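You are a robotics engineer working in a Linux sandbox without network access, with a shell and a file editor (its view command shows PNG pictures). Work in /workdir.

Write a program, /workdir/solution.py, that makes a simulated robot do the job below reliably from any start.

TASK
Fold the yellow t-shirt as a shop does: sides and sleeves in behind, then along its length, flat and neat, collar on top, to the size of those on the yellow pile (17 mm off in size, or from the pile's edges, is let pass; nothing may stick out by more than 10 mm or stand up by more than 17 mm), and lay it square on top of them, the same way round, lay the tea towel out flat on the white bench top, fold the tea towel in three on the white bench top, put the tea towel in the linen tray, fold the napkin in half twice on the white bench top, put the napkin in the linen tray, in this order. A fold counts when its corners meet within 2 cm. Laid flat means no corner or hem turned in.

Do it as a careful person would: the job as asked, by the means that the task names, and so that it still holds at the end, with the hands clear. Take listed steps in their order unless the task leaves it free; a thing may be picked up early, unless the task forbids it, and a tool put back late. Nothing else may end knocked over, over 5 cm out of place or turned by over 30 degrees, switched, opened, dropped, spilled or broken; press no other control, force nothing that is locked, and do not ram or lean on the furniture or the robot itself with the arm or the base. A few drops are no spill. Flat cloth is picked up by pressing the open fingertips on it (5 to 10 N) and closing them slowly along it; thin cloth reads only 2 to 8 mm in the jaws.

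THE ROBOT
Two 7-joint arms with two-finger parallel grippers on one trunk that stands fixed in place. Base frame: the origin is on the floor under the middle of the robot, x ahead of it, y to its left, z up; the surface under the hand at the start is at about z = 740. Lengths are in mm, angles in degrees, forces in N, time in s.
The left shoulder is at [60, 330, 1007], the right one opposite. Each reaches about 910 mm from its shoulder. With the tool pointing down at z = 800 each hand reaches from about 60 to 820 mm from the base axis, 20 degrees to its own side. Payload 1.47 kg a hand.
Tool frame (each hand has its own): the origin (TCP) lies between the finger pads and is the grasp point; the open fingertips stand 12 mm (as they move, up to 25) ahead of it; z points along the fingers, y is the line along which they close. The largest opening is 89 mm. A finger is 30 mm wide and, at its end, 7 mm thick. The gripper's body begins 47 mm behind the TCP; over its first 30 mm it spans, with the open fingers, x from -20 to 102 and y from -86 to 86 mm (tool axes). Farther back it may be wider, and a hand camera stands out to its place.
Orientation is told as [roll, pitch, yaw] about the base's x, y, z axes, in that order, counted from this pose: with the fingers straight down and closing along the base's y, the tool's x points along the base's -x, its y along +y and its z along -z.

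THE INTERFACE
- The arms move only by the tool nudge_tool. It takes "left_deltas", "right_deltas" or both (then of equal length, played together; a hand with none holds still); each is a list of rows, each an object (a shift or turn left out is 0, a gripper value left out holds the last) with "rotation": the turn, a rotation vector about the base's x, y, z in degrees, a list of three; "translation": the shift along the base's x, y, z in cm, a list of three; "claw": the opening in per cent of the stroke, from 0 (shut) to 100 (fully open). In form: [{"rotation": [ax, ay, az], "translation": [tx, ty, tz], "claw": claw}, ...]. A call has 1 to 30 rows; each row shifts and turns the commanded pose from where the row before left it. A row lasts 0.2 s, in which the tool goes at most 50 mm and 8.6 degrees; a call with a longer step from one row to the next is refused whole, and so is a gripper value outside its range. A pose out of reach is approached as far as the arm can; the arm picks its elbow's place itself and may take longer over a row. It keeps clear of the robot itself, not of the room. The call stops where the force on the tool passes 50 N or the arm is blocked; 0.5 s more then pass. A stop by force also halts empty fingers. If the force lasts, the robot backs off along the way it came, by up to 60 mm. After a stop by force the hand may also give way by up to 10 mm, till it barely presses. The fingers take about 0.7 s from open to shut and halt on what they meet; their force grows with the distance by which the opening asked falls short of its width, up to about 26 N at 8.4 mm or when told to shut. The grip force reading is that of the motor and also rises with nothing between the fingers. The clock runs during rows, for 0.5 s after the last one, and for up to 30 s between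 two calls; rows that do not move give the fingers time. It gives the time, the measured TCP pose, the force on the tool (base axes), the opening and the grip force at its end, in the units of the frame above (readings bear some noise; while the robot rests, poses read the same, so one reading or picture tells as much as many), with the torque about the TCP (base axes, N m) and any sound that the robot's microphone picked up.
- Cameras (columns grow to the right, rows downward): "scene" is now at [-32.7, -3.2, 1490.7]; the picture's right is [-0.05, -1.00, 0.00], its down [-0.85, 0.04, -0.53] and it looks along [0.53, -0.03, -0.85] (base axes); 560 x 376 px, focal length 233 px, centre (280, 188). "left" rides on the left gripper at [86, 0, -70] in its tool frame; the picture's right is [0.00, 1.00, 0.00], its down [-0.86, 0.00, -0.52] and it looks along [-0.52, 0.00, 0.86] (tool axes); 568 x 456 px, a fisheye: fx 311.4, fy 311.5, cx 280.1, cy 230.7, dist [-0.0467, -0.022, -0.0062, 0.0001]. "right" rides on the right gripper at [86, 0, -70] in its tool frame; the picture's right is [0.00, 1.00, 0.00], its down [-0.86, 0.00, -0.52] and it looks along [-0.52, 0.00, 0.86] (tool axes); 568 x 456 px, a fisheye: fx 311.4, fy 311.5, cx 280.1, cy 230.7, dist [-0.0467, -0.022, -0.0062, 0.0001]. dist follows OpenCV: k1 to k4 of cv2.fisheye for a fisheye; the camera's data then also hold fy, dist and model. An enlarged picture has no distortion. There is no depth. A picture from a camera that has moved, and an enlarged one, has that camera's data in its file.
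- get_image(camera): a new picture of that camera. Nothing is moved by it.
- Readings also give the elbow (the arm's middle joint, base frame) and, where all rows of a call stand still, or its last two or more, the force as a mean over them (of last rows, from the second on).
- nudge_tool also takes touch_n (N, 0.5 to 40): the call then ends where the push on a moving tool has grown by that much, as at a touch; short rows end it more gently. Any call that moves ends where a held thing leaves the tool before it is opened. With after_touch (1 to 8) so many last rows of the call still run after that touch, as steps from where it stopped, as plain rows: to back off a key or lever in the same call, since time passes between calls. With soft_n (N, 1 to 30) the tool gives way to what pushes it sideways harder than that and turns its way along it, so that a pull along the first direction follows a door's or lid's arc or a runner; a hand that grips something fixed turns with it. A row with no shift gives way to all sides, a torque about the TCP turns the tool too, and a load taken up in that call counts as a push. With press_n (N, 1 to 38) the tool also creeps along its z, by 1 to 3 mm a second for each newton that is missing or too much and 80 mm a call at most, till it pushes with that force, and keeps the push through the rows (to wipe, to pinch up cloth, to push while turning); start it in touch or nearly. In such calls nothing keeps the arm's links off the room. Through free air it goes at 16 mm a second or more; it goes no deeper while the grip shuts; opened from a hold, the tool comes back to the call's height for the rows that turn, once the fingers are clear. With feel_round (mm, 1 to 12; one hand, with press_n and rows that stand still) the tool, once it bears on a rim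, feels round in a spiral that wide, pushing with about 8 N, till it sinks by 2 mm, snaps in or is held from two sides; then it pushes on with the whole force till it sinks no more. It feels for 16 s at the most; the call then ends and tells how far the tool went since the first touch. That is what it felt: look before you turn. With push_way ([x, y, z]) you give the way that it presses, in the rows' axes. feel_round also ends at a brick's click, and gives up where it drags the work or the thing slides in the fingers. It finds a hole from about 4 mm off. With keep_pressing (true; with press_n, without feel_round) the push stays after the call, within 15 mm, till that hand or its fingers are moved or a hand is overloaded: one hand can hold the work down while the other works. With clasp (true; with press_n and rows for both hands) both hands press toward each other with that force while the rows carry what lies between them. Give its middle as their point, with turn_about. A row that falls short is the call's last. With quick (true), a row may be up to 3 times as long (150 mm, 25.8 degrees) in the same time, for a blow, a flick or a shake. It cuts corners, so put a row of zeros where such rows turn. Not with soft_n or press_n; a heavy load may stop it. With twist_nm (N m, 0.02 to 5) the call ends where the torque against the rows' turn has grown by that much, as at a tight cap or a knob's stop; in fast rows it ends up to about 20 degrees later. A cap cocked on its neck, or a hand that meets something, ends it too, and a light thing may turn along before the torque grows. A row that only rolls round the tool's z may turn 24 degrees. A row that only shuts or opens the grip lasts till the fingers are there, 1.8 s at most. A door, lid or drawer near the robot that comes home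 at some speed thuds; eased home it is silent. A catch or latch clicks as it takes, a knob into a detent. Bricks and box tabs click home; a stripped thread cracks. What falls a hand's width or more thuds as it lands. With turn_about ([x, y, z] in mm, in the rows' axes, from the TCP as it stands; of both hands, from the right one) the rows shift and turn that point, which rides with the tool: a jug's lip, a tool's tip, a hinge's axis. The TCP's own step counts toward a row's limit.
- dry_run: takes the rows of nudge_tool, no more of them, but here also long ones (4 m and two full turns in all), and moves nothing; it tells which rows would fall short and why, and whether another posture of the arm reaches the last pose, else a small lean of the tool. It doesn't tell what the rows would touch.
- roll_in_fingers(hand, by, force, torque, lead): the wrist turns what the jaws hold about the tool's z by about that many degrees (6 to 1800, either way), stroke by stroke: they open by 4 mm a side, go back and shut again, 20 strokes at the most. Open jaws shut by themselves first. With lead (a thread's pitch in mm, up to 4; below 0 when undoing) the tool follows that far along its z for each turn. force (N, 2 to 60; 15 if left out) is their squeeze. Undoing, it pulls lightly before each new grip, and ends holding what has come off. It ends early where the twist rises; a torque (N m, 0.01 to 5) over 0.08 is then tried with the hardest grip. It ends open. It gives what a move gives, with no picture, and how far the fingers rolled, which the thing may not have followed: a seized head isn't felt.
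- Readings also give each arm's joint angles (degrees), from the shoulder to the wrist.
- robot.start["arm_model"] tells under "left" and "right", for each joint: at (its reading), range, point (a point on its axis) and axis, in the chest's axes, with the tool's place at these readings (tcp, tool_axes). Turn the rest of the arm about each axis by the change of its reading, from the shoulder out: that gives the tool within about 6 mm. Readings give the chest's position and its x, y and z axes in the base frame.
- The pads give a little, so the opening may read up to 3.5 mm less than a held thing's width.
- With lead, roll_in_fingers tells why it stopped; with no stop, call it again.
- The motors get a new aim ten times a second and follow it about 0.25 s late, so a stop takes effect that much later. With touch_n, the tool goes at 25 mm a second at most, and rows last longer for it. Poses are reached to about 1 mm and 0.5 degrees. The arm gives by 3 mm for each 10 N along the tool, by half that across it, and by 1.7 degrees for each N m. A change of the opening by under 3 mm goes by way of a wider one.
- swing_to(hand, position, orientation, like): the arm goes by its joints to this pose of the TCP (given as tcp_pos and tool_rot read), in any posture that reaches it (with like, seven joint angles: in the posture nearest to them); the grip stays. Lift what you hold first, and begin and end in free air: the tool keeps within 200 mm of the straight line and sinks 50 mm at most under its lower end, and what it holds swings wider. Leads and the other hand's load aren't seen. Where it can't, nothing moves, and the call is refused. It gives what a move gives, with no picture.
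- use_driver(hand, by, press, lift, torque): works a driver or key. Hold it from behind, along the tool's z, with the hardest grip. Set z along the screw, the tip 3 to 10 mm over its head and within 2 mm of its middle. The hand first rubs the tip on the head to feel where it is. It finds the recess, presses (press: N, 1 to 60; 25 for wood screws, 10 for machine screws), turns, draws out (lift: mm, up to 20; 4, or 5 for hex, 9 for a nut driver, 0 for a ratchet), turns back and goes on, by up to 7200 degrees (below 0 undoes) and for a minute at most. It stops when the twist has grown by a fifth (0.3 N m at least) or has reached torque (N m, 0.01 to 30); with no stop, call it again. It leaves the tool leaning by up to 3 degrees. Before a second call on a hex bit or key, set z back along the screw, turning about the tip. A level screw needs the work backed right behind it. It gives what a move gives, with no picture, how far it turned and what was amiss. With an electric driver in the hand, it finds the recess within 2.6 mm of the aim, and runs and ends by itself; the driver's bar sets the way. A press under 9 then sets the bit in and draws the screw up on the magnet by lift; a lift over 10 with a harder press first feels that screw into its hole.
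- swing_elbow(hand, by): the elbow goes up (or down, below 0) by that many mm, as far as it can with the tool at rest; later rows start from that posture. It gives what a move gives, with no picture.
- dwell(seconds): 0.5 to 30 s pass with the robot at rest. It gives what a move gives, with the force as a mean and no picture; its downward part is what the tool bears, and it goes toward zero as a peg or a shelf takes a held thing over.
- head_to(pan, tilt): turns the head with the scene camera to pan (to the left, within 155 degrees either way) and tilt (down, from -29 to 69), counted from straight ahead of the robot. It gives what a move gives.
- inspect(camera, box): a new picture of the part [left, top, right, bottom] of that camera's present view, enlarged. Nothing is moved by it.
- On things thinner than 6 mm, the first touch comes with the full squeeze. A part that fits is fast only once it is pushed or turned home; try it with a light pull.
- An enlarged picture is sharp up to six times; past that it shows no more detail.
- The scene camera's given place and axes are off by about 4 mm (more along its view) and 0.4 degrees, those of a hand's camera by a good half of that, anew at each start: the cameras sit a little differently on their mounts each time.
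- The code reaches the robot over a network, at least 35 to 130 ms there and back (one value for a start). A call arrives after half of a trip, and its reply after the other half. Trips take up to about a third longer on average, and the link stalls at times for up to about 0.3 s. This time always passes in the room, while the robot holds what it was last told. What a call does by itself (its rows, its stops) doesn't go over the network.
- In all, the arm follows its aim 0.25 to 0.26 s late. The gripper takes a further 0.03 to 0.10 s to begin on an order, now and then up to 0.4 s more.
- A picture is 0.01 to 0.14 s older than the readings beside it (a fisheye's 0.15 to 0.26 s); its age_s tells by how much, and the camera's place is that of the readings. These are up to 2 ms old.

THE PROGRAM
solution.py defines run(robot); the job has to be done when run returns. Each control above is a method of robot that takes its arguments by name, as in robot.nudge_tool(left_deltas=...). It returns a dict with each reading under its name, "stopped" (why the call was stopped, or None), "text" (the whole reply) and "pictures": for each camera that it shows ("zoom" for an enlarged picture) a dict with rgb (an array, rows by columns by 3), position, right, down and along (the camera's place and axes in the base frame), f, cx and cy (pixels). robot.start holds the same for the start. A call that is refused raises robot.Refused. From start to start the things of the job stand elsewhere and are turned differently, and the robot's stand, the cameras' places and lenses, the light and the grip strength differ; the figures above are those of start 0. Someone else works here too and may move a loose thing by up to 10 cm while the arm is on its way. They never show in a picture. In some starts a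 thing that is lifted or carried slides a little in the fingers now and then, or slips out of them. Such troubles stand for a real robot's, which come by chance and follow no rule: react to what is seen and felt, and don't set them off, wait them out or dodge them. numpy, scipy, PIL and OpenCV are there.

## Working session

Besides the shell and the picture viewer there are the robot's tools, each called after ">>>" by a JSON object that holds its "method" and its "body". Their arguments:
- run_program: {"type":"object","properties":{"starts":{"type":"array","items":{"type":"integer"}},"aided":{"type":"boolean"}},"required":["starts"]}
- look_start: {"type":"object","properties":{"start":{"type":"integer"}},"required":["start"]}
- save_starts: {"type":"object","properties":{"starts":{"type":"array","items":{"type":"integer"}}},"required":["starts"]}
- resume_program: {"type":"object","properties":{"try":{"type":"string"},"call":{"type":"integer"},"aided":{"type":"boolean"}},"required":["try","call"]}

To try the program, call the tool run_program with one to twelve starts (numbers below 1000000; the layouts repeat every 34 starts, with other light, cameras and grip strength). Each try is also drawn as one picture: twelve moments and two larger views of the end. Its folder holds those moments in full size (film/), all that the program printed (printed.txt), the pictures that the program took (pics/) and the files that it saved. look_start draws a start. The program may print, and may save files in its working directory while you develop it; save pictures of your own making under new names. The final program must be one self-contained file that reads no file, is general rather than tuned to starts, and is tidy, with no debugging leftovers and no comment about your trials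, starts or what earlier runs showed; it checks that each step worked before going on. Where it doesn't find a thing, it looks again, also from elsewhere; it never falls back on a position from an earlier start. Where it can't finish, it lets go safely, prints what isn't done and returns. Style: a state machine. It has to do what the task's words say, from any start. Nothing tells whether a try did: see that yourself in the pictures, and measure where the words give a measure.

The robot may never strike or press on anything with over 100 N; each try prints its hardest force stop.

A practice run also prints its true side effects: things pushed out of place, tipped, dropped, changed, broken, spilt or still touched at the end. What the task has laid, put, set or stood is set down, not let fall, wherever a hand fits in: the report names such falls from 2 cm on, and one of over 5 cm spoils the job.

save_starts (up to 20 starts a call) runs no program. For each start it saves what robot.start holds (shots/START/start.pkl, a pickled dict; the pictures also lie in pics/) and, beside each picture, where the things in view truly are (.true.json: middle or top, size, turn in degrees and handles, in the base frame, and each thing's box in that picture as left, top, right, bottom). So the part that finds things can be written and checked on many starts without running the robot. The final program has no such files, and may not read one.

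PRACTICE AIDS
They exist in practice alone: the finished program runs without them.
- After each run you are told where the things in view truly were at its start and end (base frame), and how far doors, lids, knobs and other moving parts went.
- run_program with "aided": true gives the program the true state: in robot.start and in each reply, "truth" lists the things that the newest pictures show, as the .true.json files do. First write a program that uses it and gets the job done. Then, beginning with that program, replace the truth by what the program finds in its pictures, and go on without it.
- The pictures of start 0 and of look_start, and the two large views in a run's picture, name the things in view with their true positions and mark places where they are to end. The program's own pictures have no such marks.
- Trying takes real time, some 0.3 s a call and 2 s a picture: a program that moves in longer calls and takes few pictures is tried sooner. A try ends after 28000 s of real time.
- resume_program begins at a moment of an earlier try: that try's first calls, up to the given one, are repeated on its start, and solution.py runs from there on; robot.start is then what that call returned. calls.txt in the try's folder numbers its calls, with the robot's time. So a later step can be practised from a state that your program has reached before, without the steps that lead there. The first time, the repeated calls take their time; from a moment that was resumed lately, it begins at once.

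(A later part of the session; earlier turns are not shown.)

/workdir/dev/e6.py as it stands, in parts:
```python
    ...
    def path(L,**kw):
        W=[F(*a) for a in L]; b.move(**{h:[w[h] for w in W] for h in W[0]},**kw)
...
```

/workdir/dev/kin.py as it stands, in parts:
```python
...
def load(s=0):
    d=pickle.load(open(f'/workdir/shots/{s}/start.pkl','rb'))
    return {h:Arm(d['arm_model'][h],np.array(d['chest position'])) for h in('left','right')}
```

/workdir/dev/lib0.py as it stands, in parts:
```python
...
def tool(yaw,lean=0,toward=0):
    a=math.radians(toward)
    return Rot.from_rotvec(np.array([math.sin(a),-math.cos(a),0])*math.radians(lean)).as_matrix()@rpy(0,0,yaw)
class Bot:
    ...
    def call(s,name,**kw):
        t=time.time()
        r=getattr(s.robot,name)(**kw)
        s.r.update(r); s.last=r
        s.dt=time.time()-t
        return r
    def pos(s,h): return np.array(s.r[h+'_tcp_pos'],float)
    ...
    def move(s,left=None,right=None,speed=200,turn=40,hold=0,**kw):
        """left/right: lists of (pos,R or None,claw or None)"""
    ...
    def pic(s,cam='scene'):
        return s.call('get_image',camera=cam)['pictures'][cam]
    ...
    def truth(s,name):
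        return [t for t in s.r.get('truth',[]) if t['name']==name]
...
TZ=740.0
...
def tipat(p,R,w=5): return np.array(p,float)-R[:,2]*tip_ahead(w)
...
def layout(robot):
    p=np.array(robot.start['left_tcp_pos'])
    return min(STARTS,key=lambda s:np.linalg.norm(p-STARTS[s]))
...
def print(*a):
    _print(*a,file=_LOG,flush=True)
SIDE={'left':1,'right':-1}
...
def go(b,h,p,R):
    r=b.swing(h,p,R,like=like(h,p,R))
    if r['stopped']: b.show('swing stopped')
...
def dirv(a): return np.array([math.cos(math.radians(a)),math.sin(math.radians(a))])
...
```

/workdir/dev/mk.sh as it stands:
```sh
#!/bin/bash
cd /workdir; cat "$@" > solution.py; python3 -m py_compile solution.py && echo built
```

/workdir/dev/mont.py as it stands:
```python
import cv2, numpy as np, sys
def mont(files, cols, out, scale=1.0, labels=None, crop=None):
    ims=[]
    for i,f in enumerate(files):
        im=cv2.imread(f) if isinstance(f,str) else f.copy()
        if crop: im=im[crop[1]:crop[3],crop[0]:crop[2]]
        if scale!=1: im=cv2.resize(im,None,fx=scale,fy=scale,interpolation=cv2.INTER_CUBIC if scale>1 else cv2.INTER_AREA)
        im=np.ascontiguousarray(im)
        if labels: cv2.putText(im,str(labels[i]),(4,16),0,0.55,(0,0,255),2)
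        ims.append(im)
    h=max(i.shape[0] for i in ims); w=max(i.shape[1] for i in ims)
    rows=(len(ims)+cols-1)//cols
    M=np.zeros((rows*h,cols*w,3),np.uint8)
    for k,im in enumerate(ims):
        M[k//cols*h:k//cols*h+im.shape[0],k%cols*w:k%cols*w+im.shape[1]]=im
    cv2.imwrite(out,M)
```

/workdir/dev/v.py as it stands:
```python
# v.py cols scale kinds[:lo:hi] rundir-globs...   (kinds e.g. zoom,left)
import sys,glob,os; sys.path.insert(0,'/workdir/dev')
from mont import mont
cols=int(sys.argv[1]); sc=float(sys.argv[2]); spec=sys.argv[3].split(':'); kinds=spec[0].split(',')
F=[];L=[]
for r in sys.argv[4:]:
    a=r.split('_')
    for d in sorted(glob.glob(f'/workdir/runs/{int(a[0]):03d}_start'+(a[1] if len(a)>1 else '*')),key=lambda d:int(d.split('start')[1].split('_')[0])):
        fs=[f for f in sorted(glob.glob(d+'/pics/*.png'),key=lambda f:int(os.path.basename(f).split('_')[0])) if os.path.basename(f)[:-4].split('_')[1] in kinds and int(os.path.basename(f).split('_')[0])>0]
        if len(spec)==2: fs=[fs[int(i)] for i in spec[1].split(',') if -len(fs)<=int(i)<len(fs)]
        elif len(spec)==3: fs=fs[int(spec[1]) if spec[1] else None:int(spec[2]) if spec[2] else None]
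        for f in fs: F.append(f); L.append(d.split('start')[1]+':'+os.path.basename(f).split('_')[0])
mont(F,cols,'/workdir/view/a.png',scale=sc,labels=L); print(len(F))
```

```bash
cd /workdir; cut -c1-330 runs/008_start11/log.txt | tail -32; cut -c1-200 runs/008_start1/log.txt | tail -22;  python3 dev/v.py 4 0.8 zoom,scene,right 8_11 8_1
```

```text
layout 11
{'name': 'tea towel', 'centre': [357.0, 333.0, 758.0], 'corners': [[313.0, 455.0, 741.0], [280.0, 205.0, 741.0], [442.0, 193.0, 756.0], [388.0, 468.0, 752.0]], 'top_z': 802.0, 'own_corners': [[300.0, 400.0, 741.0], [388.0, 468.0, 752.0], [407.0, 217.0, 741.0], [280.0, 205.0, 741.0]], 'lies_open': 0.28}
{'name': 'yellow t-shirt', 'centre': [456.0, -30.0, 742.0], 'corners': [[225.0, 137.0, 742.0], [225.0, -196.0, 742.0], [571.0, -282.0, 743.0], [571.0, 222.0, 743.0]], 'top_z': 748.0, 'own_corners': [[225.0, 137.0, 742.0], [225.0, -196.0, 742.0], [571.0, -282.0, 743.0], [571.0, 222.0, 743.0]], 'lies_open': 1.0, 'neck': [659.0, -3
[14.5 real 84] closing stop=None
     l [ 500.1  480.1 1030. ] [  0.1  -0.1 180. ] F [-0.2 -0.4  0.4] w 88.6 0.0 q [-10  -3  -9 109   0  73 -19]
     r [478.5 -29.5 767.4] [ -0.3   0.3 179.9] F [-0.8 -0.2  5.9] w 7.1 1.8 q [ 37  26  -1 119   1  35  35]
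[15.9 real 140] pinched stop=None
     l [ 500.2  480.2 1030. ] [  0.1  -0.1 180. ] F [0.5 0.  0.6] w 88.6 0.1 q [-10  -3  -9 109   0  73 -19]
     r [478.4 -29.5 767.4] [ -0.1   0.1 179.9] F [0.5 0.2 2.5] w 4.1 27.5 q [ 37  26  -1 118   1  35  35]
[36.0 real 557] closing stop=None
     l [379.  456.1 770.9] [ -0.5   0.3 135.4] F [0.9 0.7 4.9] w 11.0 4.8 q [-14   1  -7 156   0  23 -66]
     r [299.1 219.9 766.5] [ -0.3  -0.4 135. ] F [ 1.3 -0.1  6.9] w 9.2 4.0 q [ 66  39   0  96   0  44 111]
[41.9 real 594] pinched stop=None
     l [377.3 456.3 773.8] [ -0.1   0.1 135.2] F [0.2 1.1 2.6] w 4.3 28.0 q [-14   0  -8 156   0  24 -67]
     r [297.4 218.  766.2] [  0.   0. 135.] F [ 0.3 -1.3  2.6] w 3.3 12.9 q [ 67  39   0  96   0  45 112]
[45.5 real 626] hang stop=None
     l [ 450.3  198.  1081.5] [  0.    0.2 179.8] F [ 0.  -0.2 -0.2] w 4.3 28.3 q [ -7 -14  22 112   5  81  14]
     r [ 451.1 -188.7 1078.9] [   0.     0.  -179.8] F [0.4 2.2 0.3] w 3.3 12.5 q [ 46 -13 -22 111  -5  81  24]
{'name': 'tea towel', 'centre': [473.0, 33.0, 1005.0], 'corners': [[429.0, -190.0, 1055.0], [483.0, -191.0, 1065.0], [490.0, 219.0, 1060.0], [444.0, 199.0, 1049.0]], 'top_z': 1082.0, 'own_corners': [[466.0, 172.0, 903.0], [444.0, 199.0, 1049.0], [506.0, -90.0, 842.0], [456.0, -190.0, 1054.0]], 'lies_open': 0.29}
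[46.7 real 635] stretch stop=stopped in row 1 (right hand): the force on the tool changed by as much as was asked; the commanded pose now lies on the row's line, as far along as the tool got
     l [ 449.9  203.4 1081.4] [  0.1   0.2 179.7] F [ 0.6 -3.3 -0.1] w 4.3 28.4 q [ -7 -15  22 112   5  81  13]
     r [ 450.8 -195.2 1079.6] [   0.2    0.  -179.8] F [0.8 2.8 0.3] w 3.3 13.0 q [ 45 -14 -22 112  -6  81  24]
{'name': 'tea towel', 'centre': [472.0, 34.0, 1010.0], 'corners': [[429.0, -196.0, 1056.0], [483.0, -197.0, 1066.0], [489.0, 225.0, 1060.0], [443.0, 205.0, 1050.0]], 'top_z': 1082.0, 'own_corners': [[470.0, 164.0, 906.0], [443.0, 205.0, 1050.0], [485.0, -84.0, 849.0], [455.0, -196.0, 1055.0]], 'lies_open': 0.27}
{'name': 'tea towel', 'centre': [388.0, 35.0, 747.0], 'corners': [[322.0, 206.0, 756.0], [314.0, -201.0, 741.0], [571.0, -85.0, 741.0], [363.0, 236.0, 756.0]], 'top_z': 776.0, 'own_corners': [[474.0, 168.0, 741.0], [322.0, 199.0, 741.0], [571.0, -85.0, 741.0], [314.0, -201.0, 741.0]], 'lies_open': 0.55}
[58.5 real 693] end stop=None
     l [ 500.   478.4 1030.2] [ -0.1  -0.2 179.9] F [-0.3  0.  -0.5] w 44.3 0.1 q [-16  -3  -3 110   0  73 -19]
     r [ 500.5 -480.6 1030.4] [   0.1   -0.3 -179.9] F [0.5 0.1 0.1] w 44.5 0.0 q [-16  -2  -3 109   0  74 -19]
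{'name': 'tea towel', 'centre': [357.0, 333.0, 758.0], 'corners': [[313.0, 455.0, 741.0], [280.0, 205.0, 741.0], [442.0, 193.0, 756.0], [387.0, 468.0, 752.0]], 'top_z': 802.0, 'own_corners': [[300.0, 
{'name': 'yellow t-shirt', 'centre': [456.0, -30.0, 742.0], 'corners': [[225.0, 137.0, 742.0], [225.0, -196.0, 742.0], [571.0, -282.0, 743.0], [571.0, 223.0, 743.0]], 'top_z': 748.0, 'own_corners': [[
[14.9 real 80] closing stop=None
     l [ 499.9  479.9 1030.2] [  0.    0.  179.8] F [ 0.2 -0.9  0. ] w 88.7 0.1 q [-13  -3  -6 110   0  73 -19]
     r [475.5 -29.3 767.4] [  -0.1    0.1 -179.9] F [ 0.1 -1.5  6.8] w 8.6 2.0 q [ 37  26  -1 119   1  35  35]
[16.2 real 138] pinched stop=None
     l [ 500.   479.9 1030.2] [  0.    0.  179.8] F [-0.5  0.1  0.2] w 88.7 0.0 q [-13  -3  -6 110   0  73 -19]
     r [475.1 -30.8 767.4] [  -0.2    0.2 -179.9] F [1.  0.8 2.6] w 3.7 20.3 q [ 37  26  -1 119   1  35  35]
[35.1 real 590] closing stop=None
     l [ 499.9  479.9 1030.2] [  0.    0.  179.8] F [-0.2  0.   0.4] w 88.7 0.1 q [-13  -3  -6 110   0  73 -19]
     r [295.7 220.1 766.2] [ -1.   -0.1 135.1] F [0.1 2.6 6.5] w 8.9 3.2 q [ 67  39   0  97   0  43 112]
[36.8 real 603] pinched stop=None
     l [ 500.   479.9 1030.2] [  0.    0.  179.8] F [ 0.2 -0.5 -0.6] w 88.7 0.0 q [-13  -3  -6 110   0  73 -19]
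     r [295.1 218.3 766.3] [ -0.3  -0.1 135. ] F [0.4 0.6 2.6] w 2.8 18.1 q [ 67  39   0  97   0  44 112]
[40.2 real 627] hang stop=None
     l [ 500.   479.8 1030.1] [  0.    0.  179.8] F [-0.3 -1.4 -0.1] w 88.7 0.1 q [-13  -3  -6 110   0  73 -19]
     r [ 394.5  151.7 1163.2] [ -0.3   0.3 156.6] F [-0.7 -0.2  0.5] w 2.8 17.8 q [ 55  41   1  23  -1 115  79]
{'name': 'tea towel', 'centre': [405.0, 159.0, 908.0], 'corners': [[344.0, 270.0, 741.0], [400.0, 52.0, 900.0], [485.0, 92.0, 917.0], [455.0, 282.0, 741.0]], 'top_z': 1154.0, 'own_corners': [[363.0, 1
{'name': 'tea towel', 'centre': [415.0, 164.0, 760.0], 'corners': [[333.0, 128.0, 741.0], [456.0, 78.0, 742.0], [455.0, 282.0, 741.0], [344.0, 270.0, 741.0]], 'top_z': 811.0, 'own_corners': [[359.0, 1
[48.9 real 655] end stop=None
     l [ 500.1  479.9 1030.2] [  0.    0.  179.8] F [-0.3  0.4  0.5] w 88.7 0.0 q [-13  -3  -6 110   0  73 -19]
     r [ 500.7 -480.1 1030.2] [   0.    0. -180.] F [-0.1  0.5 -0.4] w 43.9 0.1 q [-16  -2  -3 109   0  73 -19]
10
```

View /workdir/view/a.png

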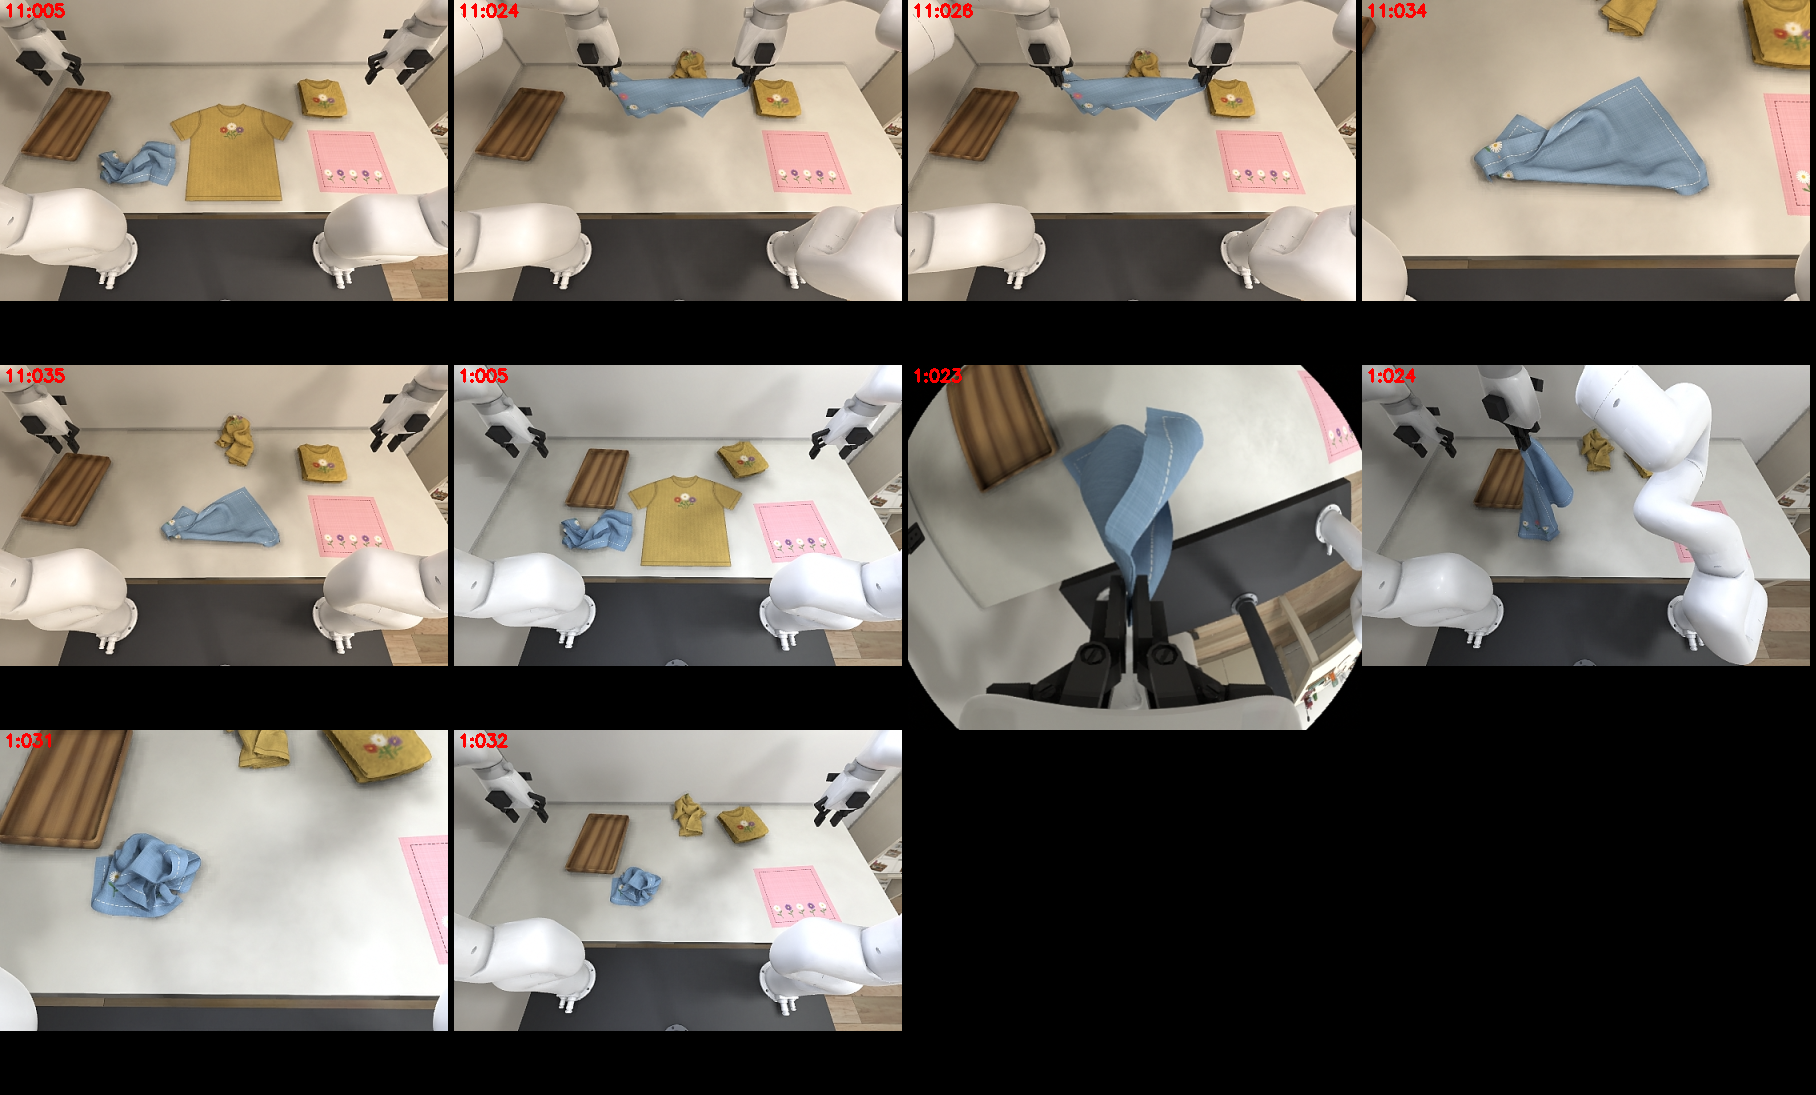

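```bash
cd /workdir; python3 dev/v.py 4 0.8 right 6_3 6_2 7_2 7_17 7_3 7_1 | tail -1; for s in 2 17 3 1 24 11; do echo == $s; grep -A2 -E "pressed|pinched|lifted" runs/007_start$s/log.txt | grep "  r " | cut -c1-110; done
```

```text
14
== 2
     r [ 362.5 -371.3  762. ] [  0.    0.1 151.2] F [ 0.4 -0.6  4.5] w 59.6 0.4 q [-81 -12  80 161  30  24  -1
     r [ 363.7 -371.   765.6] [  0.1   0.1 151.2] F [0.3 0.3 4.3] w 1.5 28.1 q [-79 -13  79 161  31  25  -1]
     r [ 361.  -371.6  847.3] [  0.1   0.  151.2] F [ 0.7 -0.2  0.5] w 1.5 28.0 q [-60 -34  55 158  37  50  -7
== 17
     r [ 378.4 -286.1  761.5] [   2.     0.1 -176.8] F [-2.5  1.7  7.3] w 60.7 2.8 q [ 22   0 -14 159  -6  21 
     r [ 379.7 -287.2  765.3] [   2.7   -0.1 -177. ] F [-1.3 -0.2  8.2] w 1.4 27.5 q [ 22  -1 -14 159  -8  23 
     r [ 376.1 -287.9  848.1] [   2.7    0.  -177. ] F [ 0.  -1.   0.4] w 1.4 27.0 q [ 21 -18 -13 156 -10  42 
== 3
     r [ 495.2 -294.8  755.4] [   0.1    0.  -138. ] F [-1.2 -1.3  7.3] w 80.9 2.1 q [  5  17   0 136   0  27 
     r [ 494.9 -294.2  764.7] [   0.     0.  -138.1] F [-2.9  0.6  8.9] w 1.7 28.2 q [  5  16   0 136   0  28 
     r [ 494.2 -296.5  847.3] [   0.     0.1 -138. ] F [-0.1  0.  -0.2] w 1.7 27.7 q [  4   4   0 134   0  42 
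== 1
     r [ 382.9 -475.   764.1] [ -0.1   0.2 164.5] F [-1.4  0.2  7.2] w 50.6 1.0 q [-23   4  -1 153   0  23  -9
     r [ 383.7 -475.2  765.5] [   0.3    0.1 -150.6] F [-0.5 -1.4  8.1] w 0.1 22.4 q [-26   4   2 153  -1  23 
     r [ 380.7 -475.2  848.5] [   0.1    0.  -150.6] F [-0.2  0.6 -0.2] w 0.1 23.4 q [-25 -11   1 151   0  40 
== 24
     r [ 379.7 -418.8  765.5] [   0.1   20.4 -168.8] F [-1.   0.9  9.3] w 61.0 2.5 q [ -46    0   39  160   88
     r [ 378.3 -419.8  769. ] [   0.2   20.1 -168.6] F [-1.1 -2.1 10.4] w 0.0 22.3 q [ -46   -2   39  161   84
     r [ 378.2 -419.   780.9] [   0.4   20.1 -168.5] F [0.1 0.  0.7] w 0.0 22.7 q [-46  -6  38 163  77  10 -94
== 11
     r [ 389.7 -367.7  851.1] [  0.    0.1 178. ] F [-0.3 -0.2 -0.5] w 0.0 19.3 q [ -3 -16  -4 154  -2  41  -3
```

View /workdir/view/a.png

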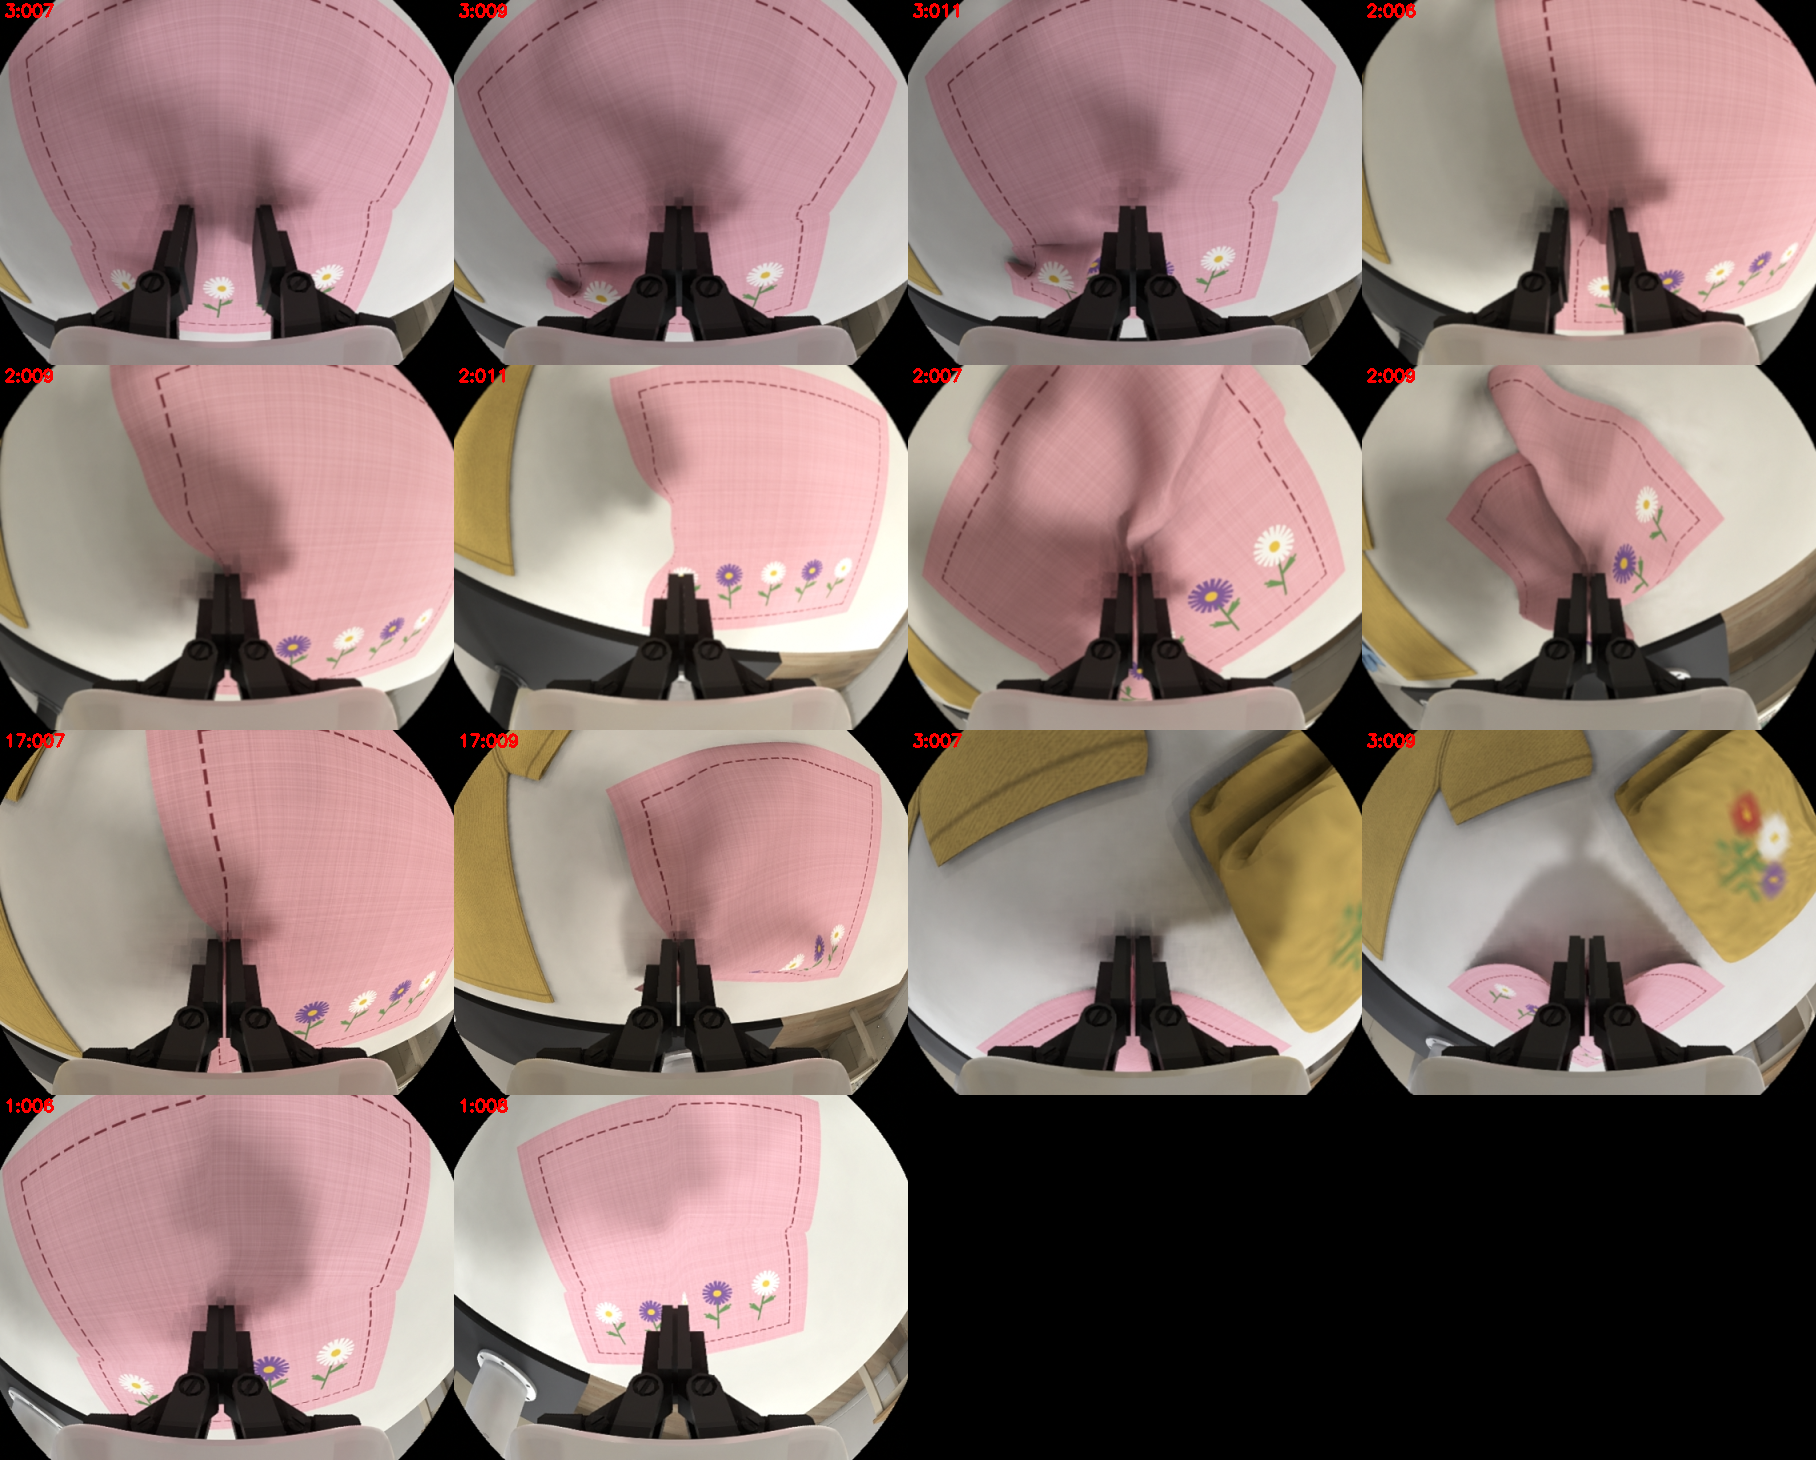

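```bash
cd /workdir; ls runs/008_start24/film runs/007_start11/pics; python3 - <<'E'
import sys,glob; sys.path.insert(0,'dev')
from mont import mont
F=sorted(glob.glob('runs/008_start24/film/*.png'))[-5:]+sorted(glob.glob('runs/007_start11/pics/*right.png'))[1:]+sorted(glob.glob('runs/006_start24/pics/*right.png'))[1:]
print(F); mont(F,5,'view/a.png',scale=0.6,labels=[f.split('/')[-1] for f in F])
E
cut -c1-250 runs/007_start11/log.txt
```

```text
runs/007_start11/pics:
000_left.json
000_left.png
000_right.json
000_right.png
000_scene.json
000_scene.png
006_right.json
006_right.png
007_scene.json
007_scene.png
009_right.json
009_right.png
010_scene.json
010_scene.png

runs/008_start24/film:
00_0s.png
01_7s.png
02_8s.png
03_8s.png
04_16s.png
05_21s.png
06_28s.png
07_37s.png
08_42s.png
09_42s.png
10_42s.png
11_42s.png
['runs/008_start24/film/07_37s.png', 'runs/008_start24/film/08_42s.png', 'runs/008_start24/film/09_42s.png', 'runs/008_start24/film/10_42s.png', 'runs/008_start24/film/11_42s.png', 'runs/007_start11/pics/006_right.png', 'runs/007_start11/pics/009_right.png', 'runs/006_start24/pics/006_right.png', 'runs/006_start24/pics/009_right.png', 'runs/006_start24/pics/011_right.png']
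layout 11
{'name': 'napkin', 'centre': [386.0, -473.0, 740.0], 'corners': [[246.0, -603.0, 740.0], [516.0, -613.0, 740.0], [526.0, -343.0, 740.0], [256.0, -333.0, 740.0]], 'top_z': 740.0, 'own_corners': [[256.0, -333.0, 740.0], [246.0, -603.0, 740.0], [516.0, 
[7.1 real 18] on table stop=None
     l [ 409.7  215.4 1064.6] [0. 0. 0.] F [-0.1 -0.2 -0.1] w 88.6 0.0 q [  37  -23  -16  122   -6   80 -156]
     r [ 393.5 -313.1  764.4] [  0.   -0.1 178. ] F [-0.7 -0.5  3.1] w 0.0 19.0 q [  3   1   0 157   0  22   5]
{'name': 'napkin', 'centre': [385.0, -488.0, 740.0], 'corners': [[246.0, -618.0, 740.0], [516.0, -626.0, 740.0], [522.0, -356.0, 740.0], [255.0, -348.0, 740.0]], 'top_z': 740.0, 'own_corners': [[255.0, -348.0, 740.0], [246.0, -618.0, 740.0], [516.0, 
[11.5 real 42] lifted stop=None
     l [ 409.9  215.2 1064.5] [0. 0. 0.] F [ 0.4 -0.4 -0.5] w 88.6 0.0 q [  37  -22  -16  122   -6   80 -156]
     r [ 389.7 -367.7  851.1] [  0.    0.1 178. ] F [-0.3 -0.2 -0.5] w 0.0 19.3 q [ -3 -16  -4 154  -2  41  -3]
{'name': 'napkin', 'centre': [385.0, -488.0, 740.0], 'corners': [[246.0, -618.0, 740.0], [516.0, -626.0, 740.0], [522.0, -356.0, 740.0], [255.0, -348.0, 740.0]], 'top_z': 740.0, 'own_corners': [[255.0, -348.0, 740.0], [246.0, -618.0, 740.0], [516.0, 
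```

View /workdir/view/a.png

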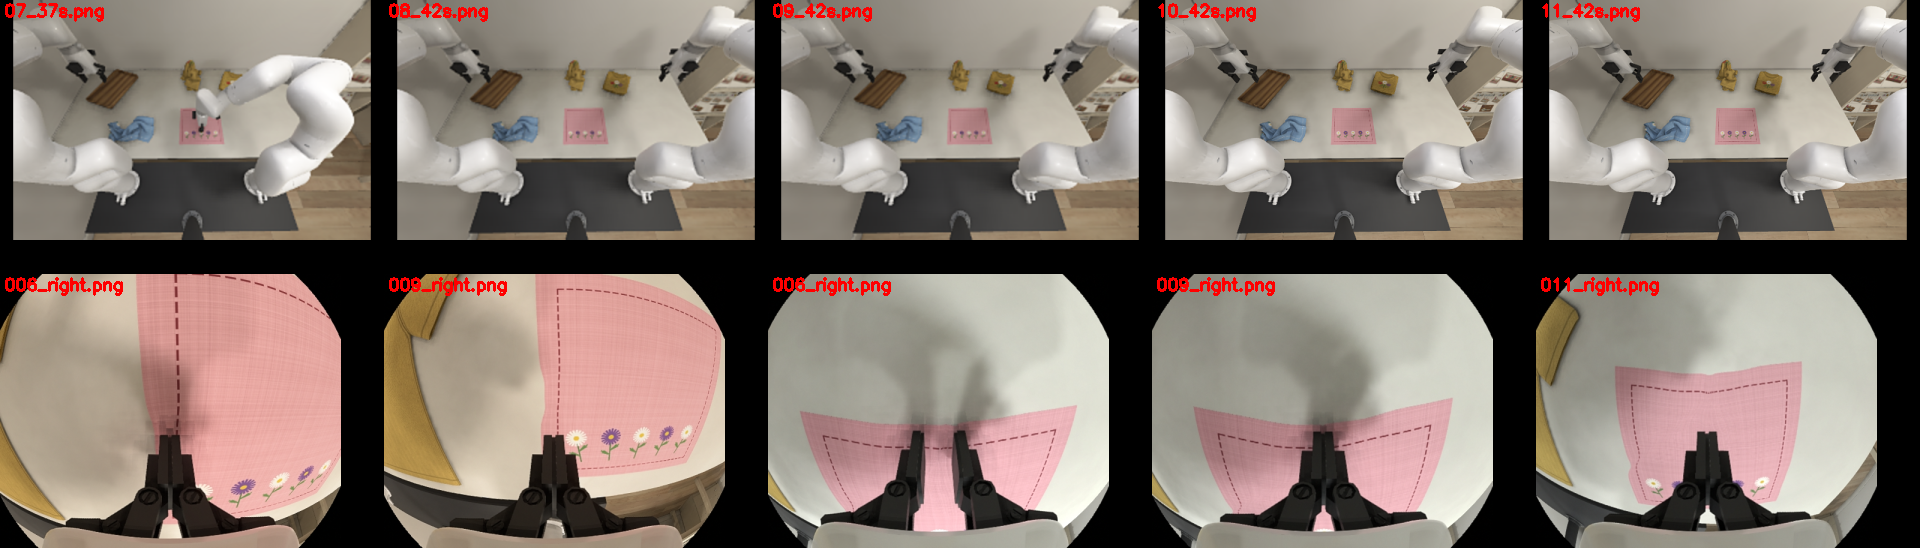

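```bash
cd /workdir; python3 - <<'E'
import json,glob,numpy as np
for s in range(34):
    T=json.load(open(glob.glob(f'shots/{s}/pics/*scene.true.json')[0]))
    T=T if isinstance(T,list) else T.get('things',T)
    n=[t for t in T if t['name']=='napkin']; p=[t for t in T if t['name'].startswith('folded')]
    bn=[t for t in T if 'bench' in t['name']][0]
    if not n: print(s,'no napkin'); continue
    c=np.array(n[0]['own_corners'])[:,:2]; m=c.mean(0); pc=np.array(max(p,key=lambda t:t['centre'][2])['centre'][:2])
    tr=[t for t in T if 'tray' in t['name']]
    print(s,'bench',bn['top'][:2],'nap',m,'dS',np.round(np.linalg.norm(c-[60,-330],axis=1)),'pile',pc,round(max(p,key=lambda t:t['centre'][2])['yaw']+90),'d',round(np.linalg.norm(pc-m)),'tray',[(t.get('centre',t.get('top'))[:2],t.get('yaw')) for t in tr])
E
```

```text
0 bench [565.0, 120.0] nap [ 387.5 -344. ] dS [176. 300. 505. 445.] pile [ 632. -317.] 2 d 246 tray [([602.0, 702.0], -95.0), ([602.0, 702.0], -95.0)]Traceback (most recent call last):
  File "<stdin>", line 8, in <module>
ValueError: max() iterable argument is empty
```

```bash
cd /workdir; cat > dev/lay.py <<'E'
import json,glob,numpy as np
def things(s):
    R={}
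    for f in glob.glob(f'/workdir/shots/{s}/pics/*.true.json'):
        T=json.load(open(f)); T=T if isinstance(T,list) else T.get('things',T)
        for t in T: R[(t['name'],str(t.get('centre',t.get('top'))))]=t
    return list(R.values())
if __name__=='__main__':
  for s in range(34):
    T=things(s)
    n=[t for t in T if t['name']=='napkin']; p=[t for t in T if t['name'].startswith('folded')]
    bn=[t for t in T if 'bench' in t['name']][0]
    o=f"{s} bench {bn['top'][:2]}"
    if n:
        c=np.array(n[0]['own_corners'])[:,:2]; m=c.mean(0); e=c[3]-c[0]; o+=f" nap {m.round()} {np.degrees(np.arctan2(e[1],e[0])):.0f} dS {np.linalg.norm(c-[60,-330],axis=1).min():.0f}"
    if p:
        t=max(p,key=lambda t:t['centre'][2]); o+=f" pile {t['centre'][:2]} {t['yaw']+90:.0f}"
    tr=[t for t in T if 'tray' in t['name']]
    if tr: o+=f" tray {tr[0].get('centre',tr[0].get('top'))[:2]} {tr[0].get('yaw')}"
    print(o.replace('.0',''))
E
python3 dev/lay.py
```

```text
0 bench [565, 120] nap [ 388. -344.] 17 dS 176 pile [632, -317] 2 tray [602, 702] -95
1 bench [565, -30] nap [ 384. -475.] 4 dS 180 tray [652, 369] -4
2 bench [565, 70] nap [ 363. -372.] 16 dS 145 pile [754, -271] -11 tray [704, 574] -97
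3 bench [565, 20] nap [ 367. -411.] -3 dS 189 pile [645, -354] 0 tray [746, 478] 84
4 bench [615, -30] nap [ 413. -451.] -2 dS 224 pile [828, -337] -9 tray [683, 450] -74
5 bench [565, 20] nap [ 376. -412.] -1 dS 191 pile [794, -233] -5 tray [640, 499] 96
6 bench [615, -30] nap [ 425. -462.] 6 dS 217 tray [765, 442] 61
7 bench [565, 70] nap [ 359. -361.] -9 dS 202 tray [726, 598] 84
8 bench [565, 20] nap [ 368. -408.] -7 dS 203 pile [650, -355] 3 tray [697, 553] 104
9 bench [565, 70] nap [ 345. -375.] 11 dS 140 tray [742, 691] 101
10 bench [565, 70] nap [ 334. -362.] 6 dS 155 tray [679, 525] -21
11 bench [565, -30] nap [ 386. -473.] -2 dS 196 tray [565, 643] -8
12 bench [565, 70] nap [ 365. -383.] 4 dS 175 pile [730, -322] 34 tray [727, 635] -5
13 bench [615, -30] nap [ 435. -479.] 6 dS 228 tray [708, 449] -87
14 bench [615, -30] nap [ 396. -478.] 9 dS 186 tray [725, 579] -38
15 bench [565, 20] nap [ 399. -421.] 6 dS 192 tray [649, 594] -178
16 bench [565, -80] nap [ 385. -493.] 0 dS 192 tray [702, 487] -176
17 bench [565, 20] nap [ 384. -412.] 3 dS 188 tray [673, 612] -136
18 bench [565, 70] nap [ 399. -359.] 8 dS 205 tray [827, 401] 88
19 bench [565, -80] nap [ 342. -500.] 6 dS 143 pile [711, -428] 4 tray [731, 451] 163
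20 bench [615, 20] nap [ 456. -398.] -4 dS 281 tray [659, 493] 97
21 bench [565, 20] nap [ 354. -412.] -11 dS 202 tray [775, 510] -96
22 bench [565, -80] nap [ 380. -545.] -13 dS 224 tray [706, 478] 80
23 bench [565, 70] nap [ 367. -362.] 3 dS 191 tray [743, 610] -86
24 bench [565, 20] nap [ 376. -420.] 11 dS 159 tray [723, 585] -21
25 bench [565, -80] nap [ 332. -492.] 2 dS 137 tray [719, 584] 4
26 bench [615, 20] nap [ 414. -415.] -4 dS 236 tray [775, 597] -149
27 bench [615, -80] nap [ 391. -523.] -3 dS 209 tray [727, 438] 24
28 bench [565, 70] nap [ 370. -380.] -17 dS 200 tray [731, 579] -32
29 bench [565, 70] nap [ 385. -369.] 9 dS 186 pile [653, -318] 6 tray [774, 616] -75
30 bench [565, -30] nap [ 369. -484.] -14 dS 210 tray [731, 457] -76
31 bench [665, 70] nap [ 474. -366.] -13 dS 285 tray [713, 528] -99
32 bench [615, 70] nap [ 422. -372.] -13 dS 245 tray [766, 603] 135
33 bench [565, -30] nap [ 376. -459.] -9 dS 206 tray [698, 517] -14
```

```bash
cd /workdir; cat > dev/e7.py <<'E'
def ang(v): return math.degrees(math.atan2(v[1],v[0]))
def best_yaw(h,p,psi):
    az=ang(np.array(p)-[60,330*SIDE[h]]); c=180+az
    return c+(psi+90-c+90)%180-90
def nap(b,cam):
    b.pic(cam); t=b.truth('napkin')
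    if not t: b.pic(); t=b.truth('napkin')
    return t[0]
def trial(b,h,p,psi,op=60,lean=0,force=7,step=6,lift=None,out=None,tag=''):
    yaw=best_yaw(h,p,psi); R=tool(yaw,lean,psi); pct=op/.89
    z=TZ+1+(op/2+7)*abs(math.sin(math.radians(lean)))
    P=tipat([*p,z],R,op)
    go(b,h,P+[0,0,50],R)
    b.move(**{h:(P+[0,0,4],R,pct)},speed=120,hold=2)
    n=max(1,round(op/step)); cl=np.linspace(pct,0,n+1)[1:]
    rows=[{'translation':[0,0,0]}]*7
    ax=np.array([math.sin(math.radians(psi)),-math.cos(math.radians(psi)),0])
    for i,v in enumerate(cl):
        r={'claw':float(v),'translation':[0,0,-.01]}
        if lift and i<len(lift): r['rotation']=(ax*lift[i]).tolist()
        rows.append(r)
    rows+=[{'translation':[0,0,0]}]*3
    r=b.call('nudge_tool',**{h+'_deltas':rows},press_n=force)
    w=b.r[h+'_gripper_width']; F=b.r[h+'_ft_force']; gf=b.r[h+'_gripper_force']; q=b.pos(h)
    b.move(**{h:(q+[0,0,45],)},speed=90)
    t=nap(b,h); held=t['top_z']>770
    o=np.r_[dirv(psi+180 if out is None else out),0]*(0 if out==999 else 1)
    b.move(**{h:(q+[0,0,5]+o*12,)},speed=90); b.move(**{h:(None,None,40)},hold=2); b.move(**{h:(q+[0,0,70]+o*20,)},speed=120,hold=2)
    t2=nap(b,h)
    print('TRIAL',tag,'HELD' if held else 'miss','w',w,gf,'F',F,'z',q[2],'top',t['top_z'],'after',t2['top_z'],t2['lies_open'],r['stopped'],'real',round(time.time()-b.t0),b.r['clock'])
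    return t2
def run(robot):
    b=Bot(robot); L=layout(robot); print('layout',L)
    b.scene=robot.start['pictures']['scene']; h='right'
    t=b.truth('napkin')[0]
    E=lambda **k:('edge',k)
    mode,V={20:E(op=60,lean=2.5,force=8,inset=10),31:E(op=40,lean=2.5,force=5,step=4,inset=8),32:E(op=50,lean=5,force=7,inset=10),
       13:E(op=60,lean=1.2,force=7,inset=20),6:E(op=60,lean=0,force=7,inset=24,lift=[0,0,0,-2,-2,-1,0,2,3,0]),4:E(op=50,lean=10,force=7,inset=10),
       15:E(op=70,lean=2.5,force=7,inset=5,obl=45),
       26:('mid',dict(op=60,force=5,d=45)),27:('mid',dict(op=60,force=5,d=-45)),
       14:('along',dict(op=70,force=7,inset=22)),22:('across',dict(op=80,force=7,inset=18)),18:('near',dict(op=50,force=6,inset=50))}[L]
    for k in range(6):
        c=np.array(t['own_corners'])[:,:2]; m=c.mean(0); a=ang(c[3]-c[0]+c[2]-c[1]); v=dict(V)
        if mode=='edge':
            i,j,f=[(3,2,.15),(2,1,.2),(3,0,.35),(3,2,.6),(2,1,.7),(3,2,.85)][k]
            e=c[i]+(c[j]-c[i])*f; psi=ang(c[j]-c[i])+90
            if dirv(psi)@(m-e)<0: psi+=180
            p=e+dirv(psi)*v.pop('inset'); o=psi+180; psi+=v.pop('obl',0)*(1 if k%2 else -1)
            t=trial(b,h,p,psi,out=o,tag=k,**v)
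        elif mode=='mid':
            u,w=[(70,70),(70,-70),(-50,-70),(20,0)][k%4]; d=v.pop('d')
            if k>=4: v['op']=36
            t=trial(b,h,m+dirv(a)*u+dirv(a+90)*w,a+d,out=999,tag=k,**v)
        else:
            i=[3,2,1][k%3]; psi=ang(m-c[i]); p=c[i]+dirv(psi)*v.pop('inset')
            if mode=='along': t=trial(b,h,p,psi,lean=[0,2.5][k%2],tag=k,**v)
            elif mode=='across': t=trial(b,h,p,psi+90,out=psi+180,tag=k,**v)
            else: t=trial(b,h,p,psi+90*(k%2),out=psi+180,tag=k,**v)
E
dev/mk.sh dev/lib0.py dev/e7.py
```

```text
built
```

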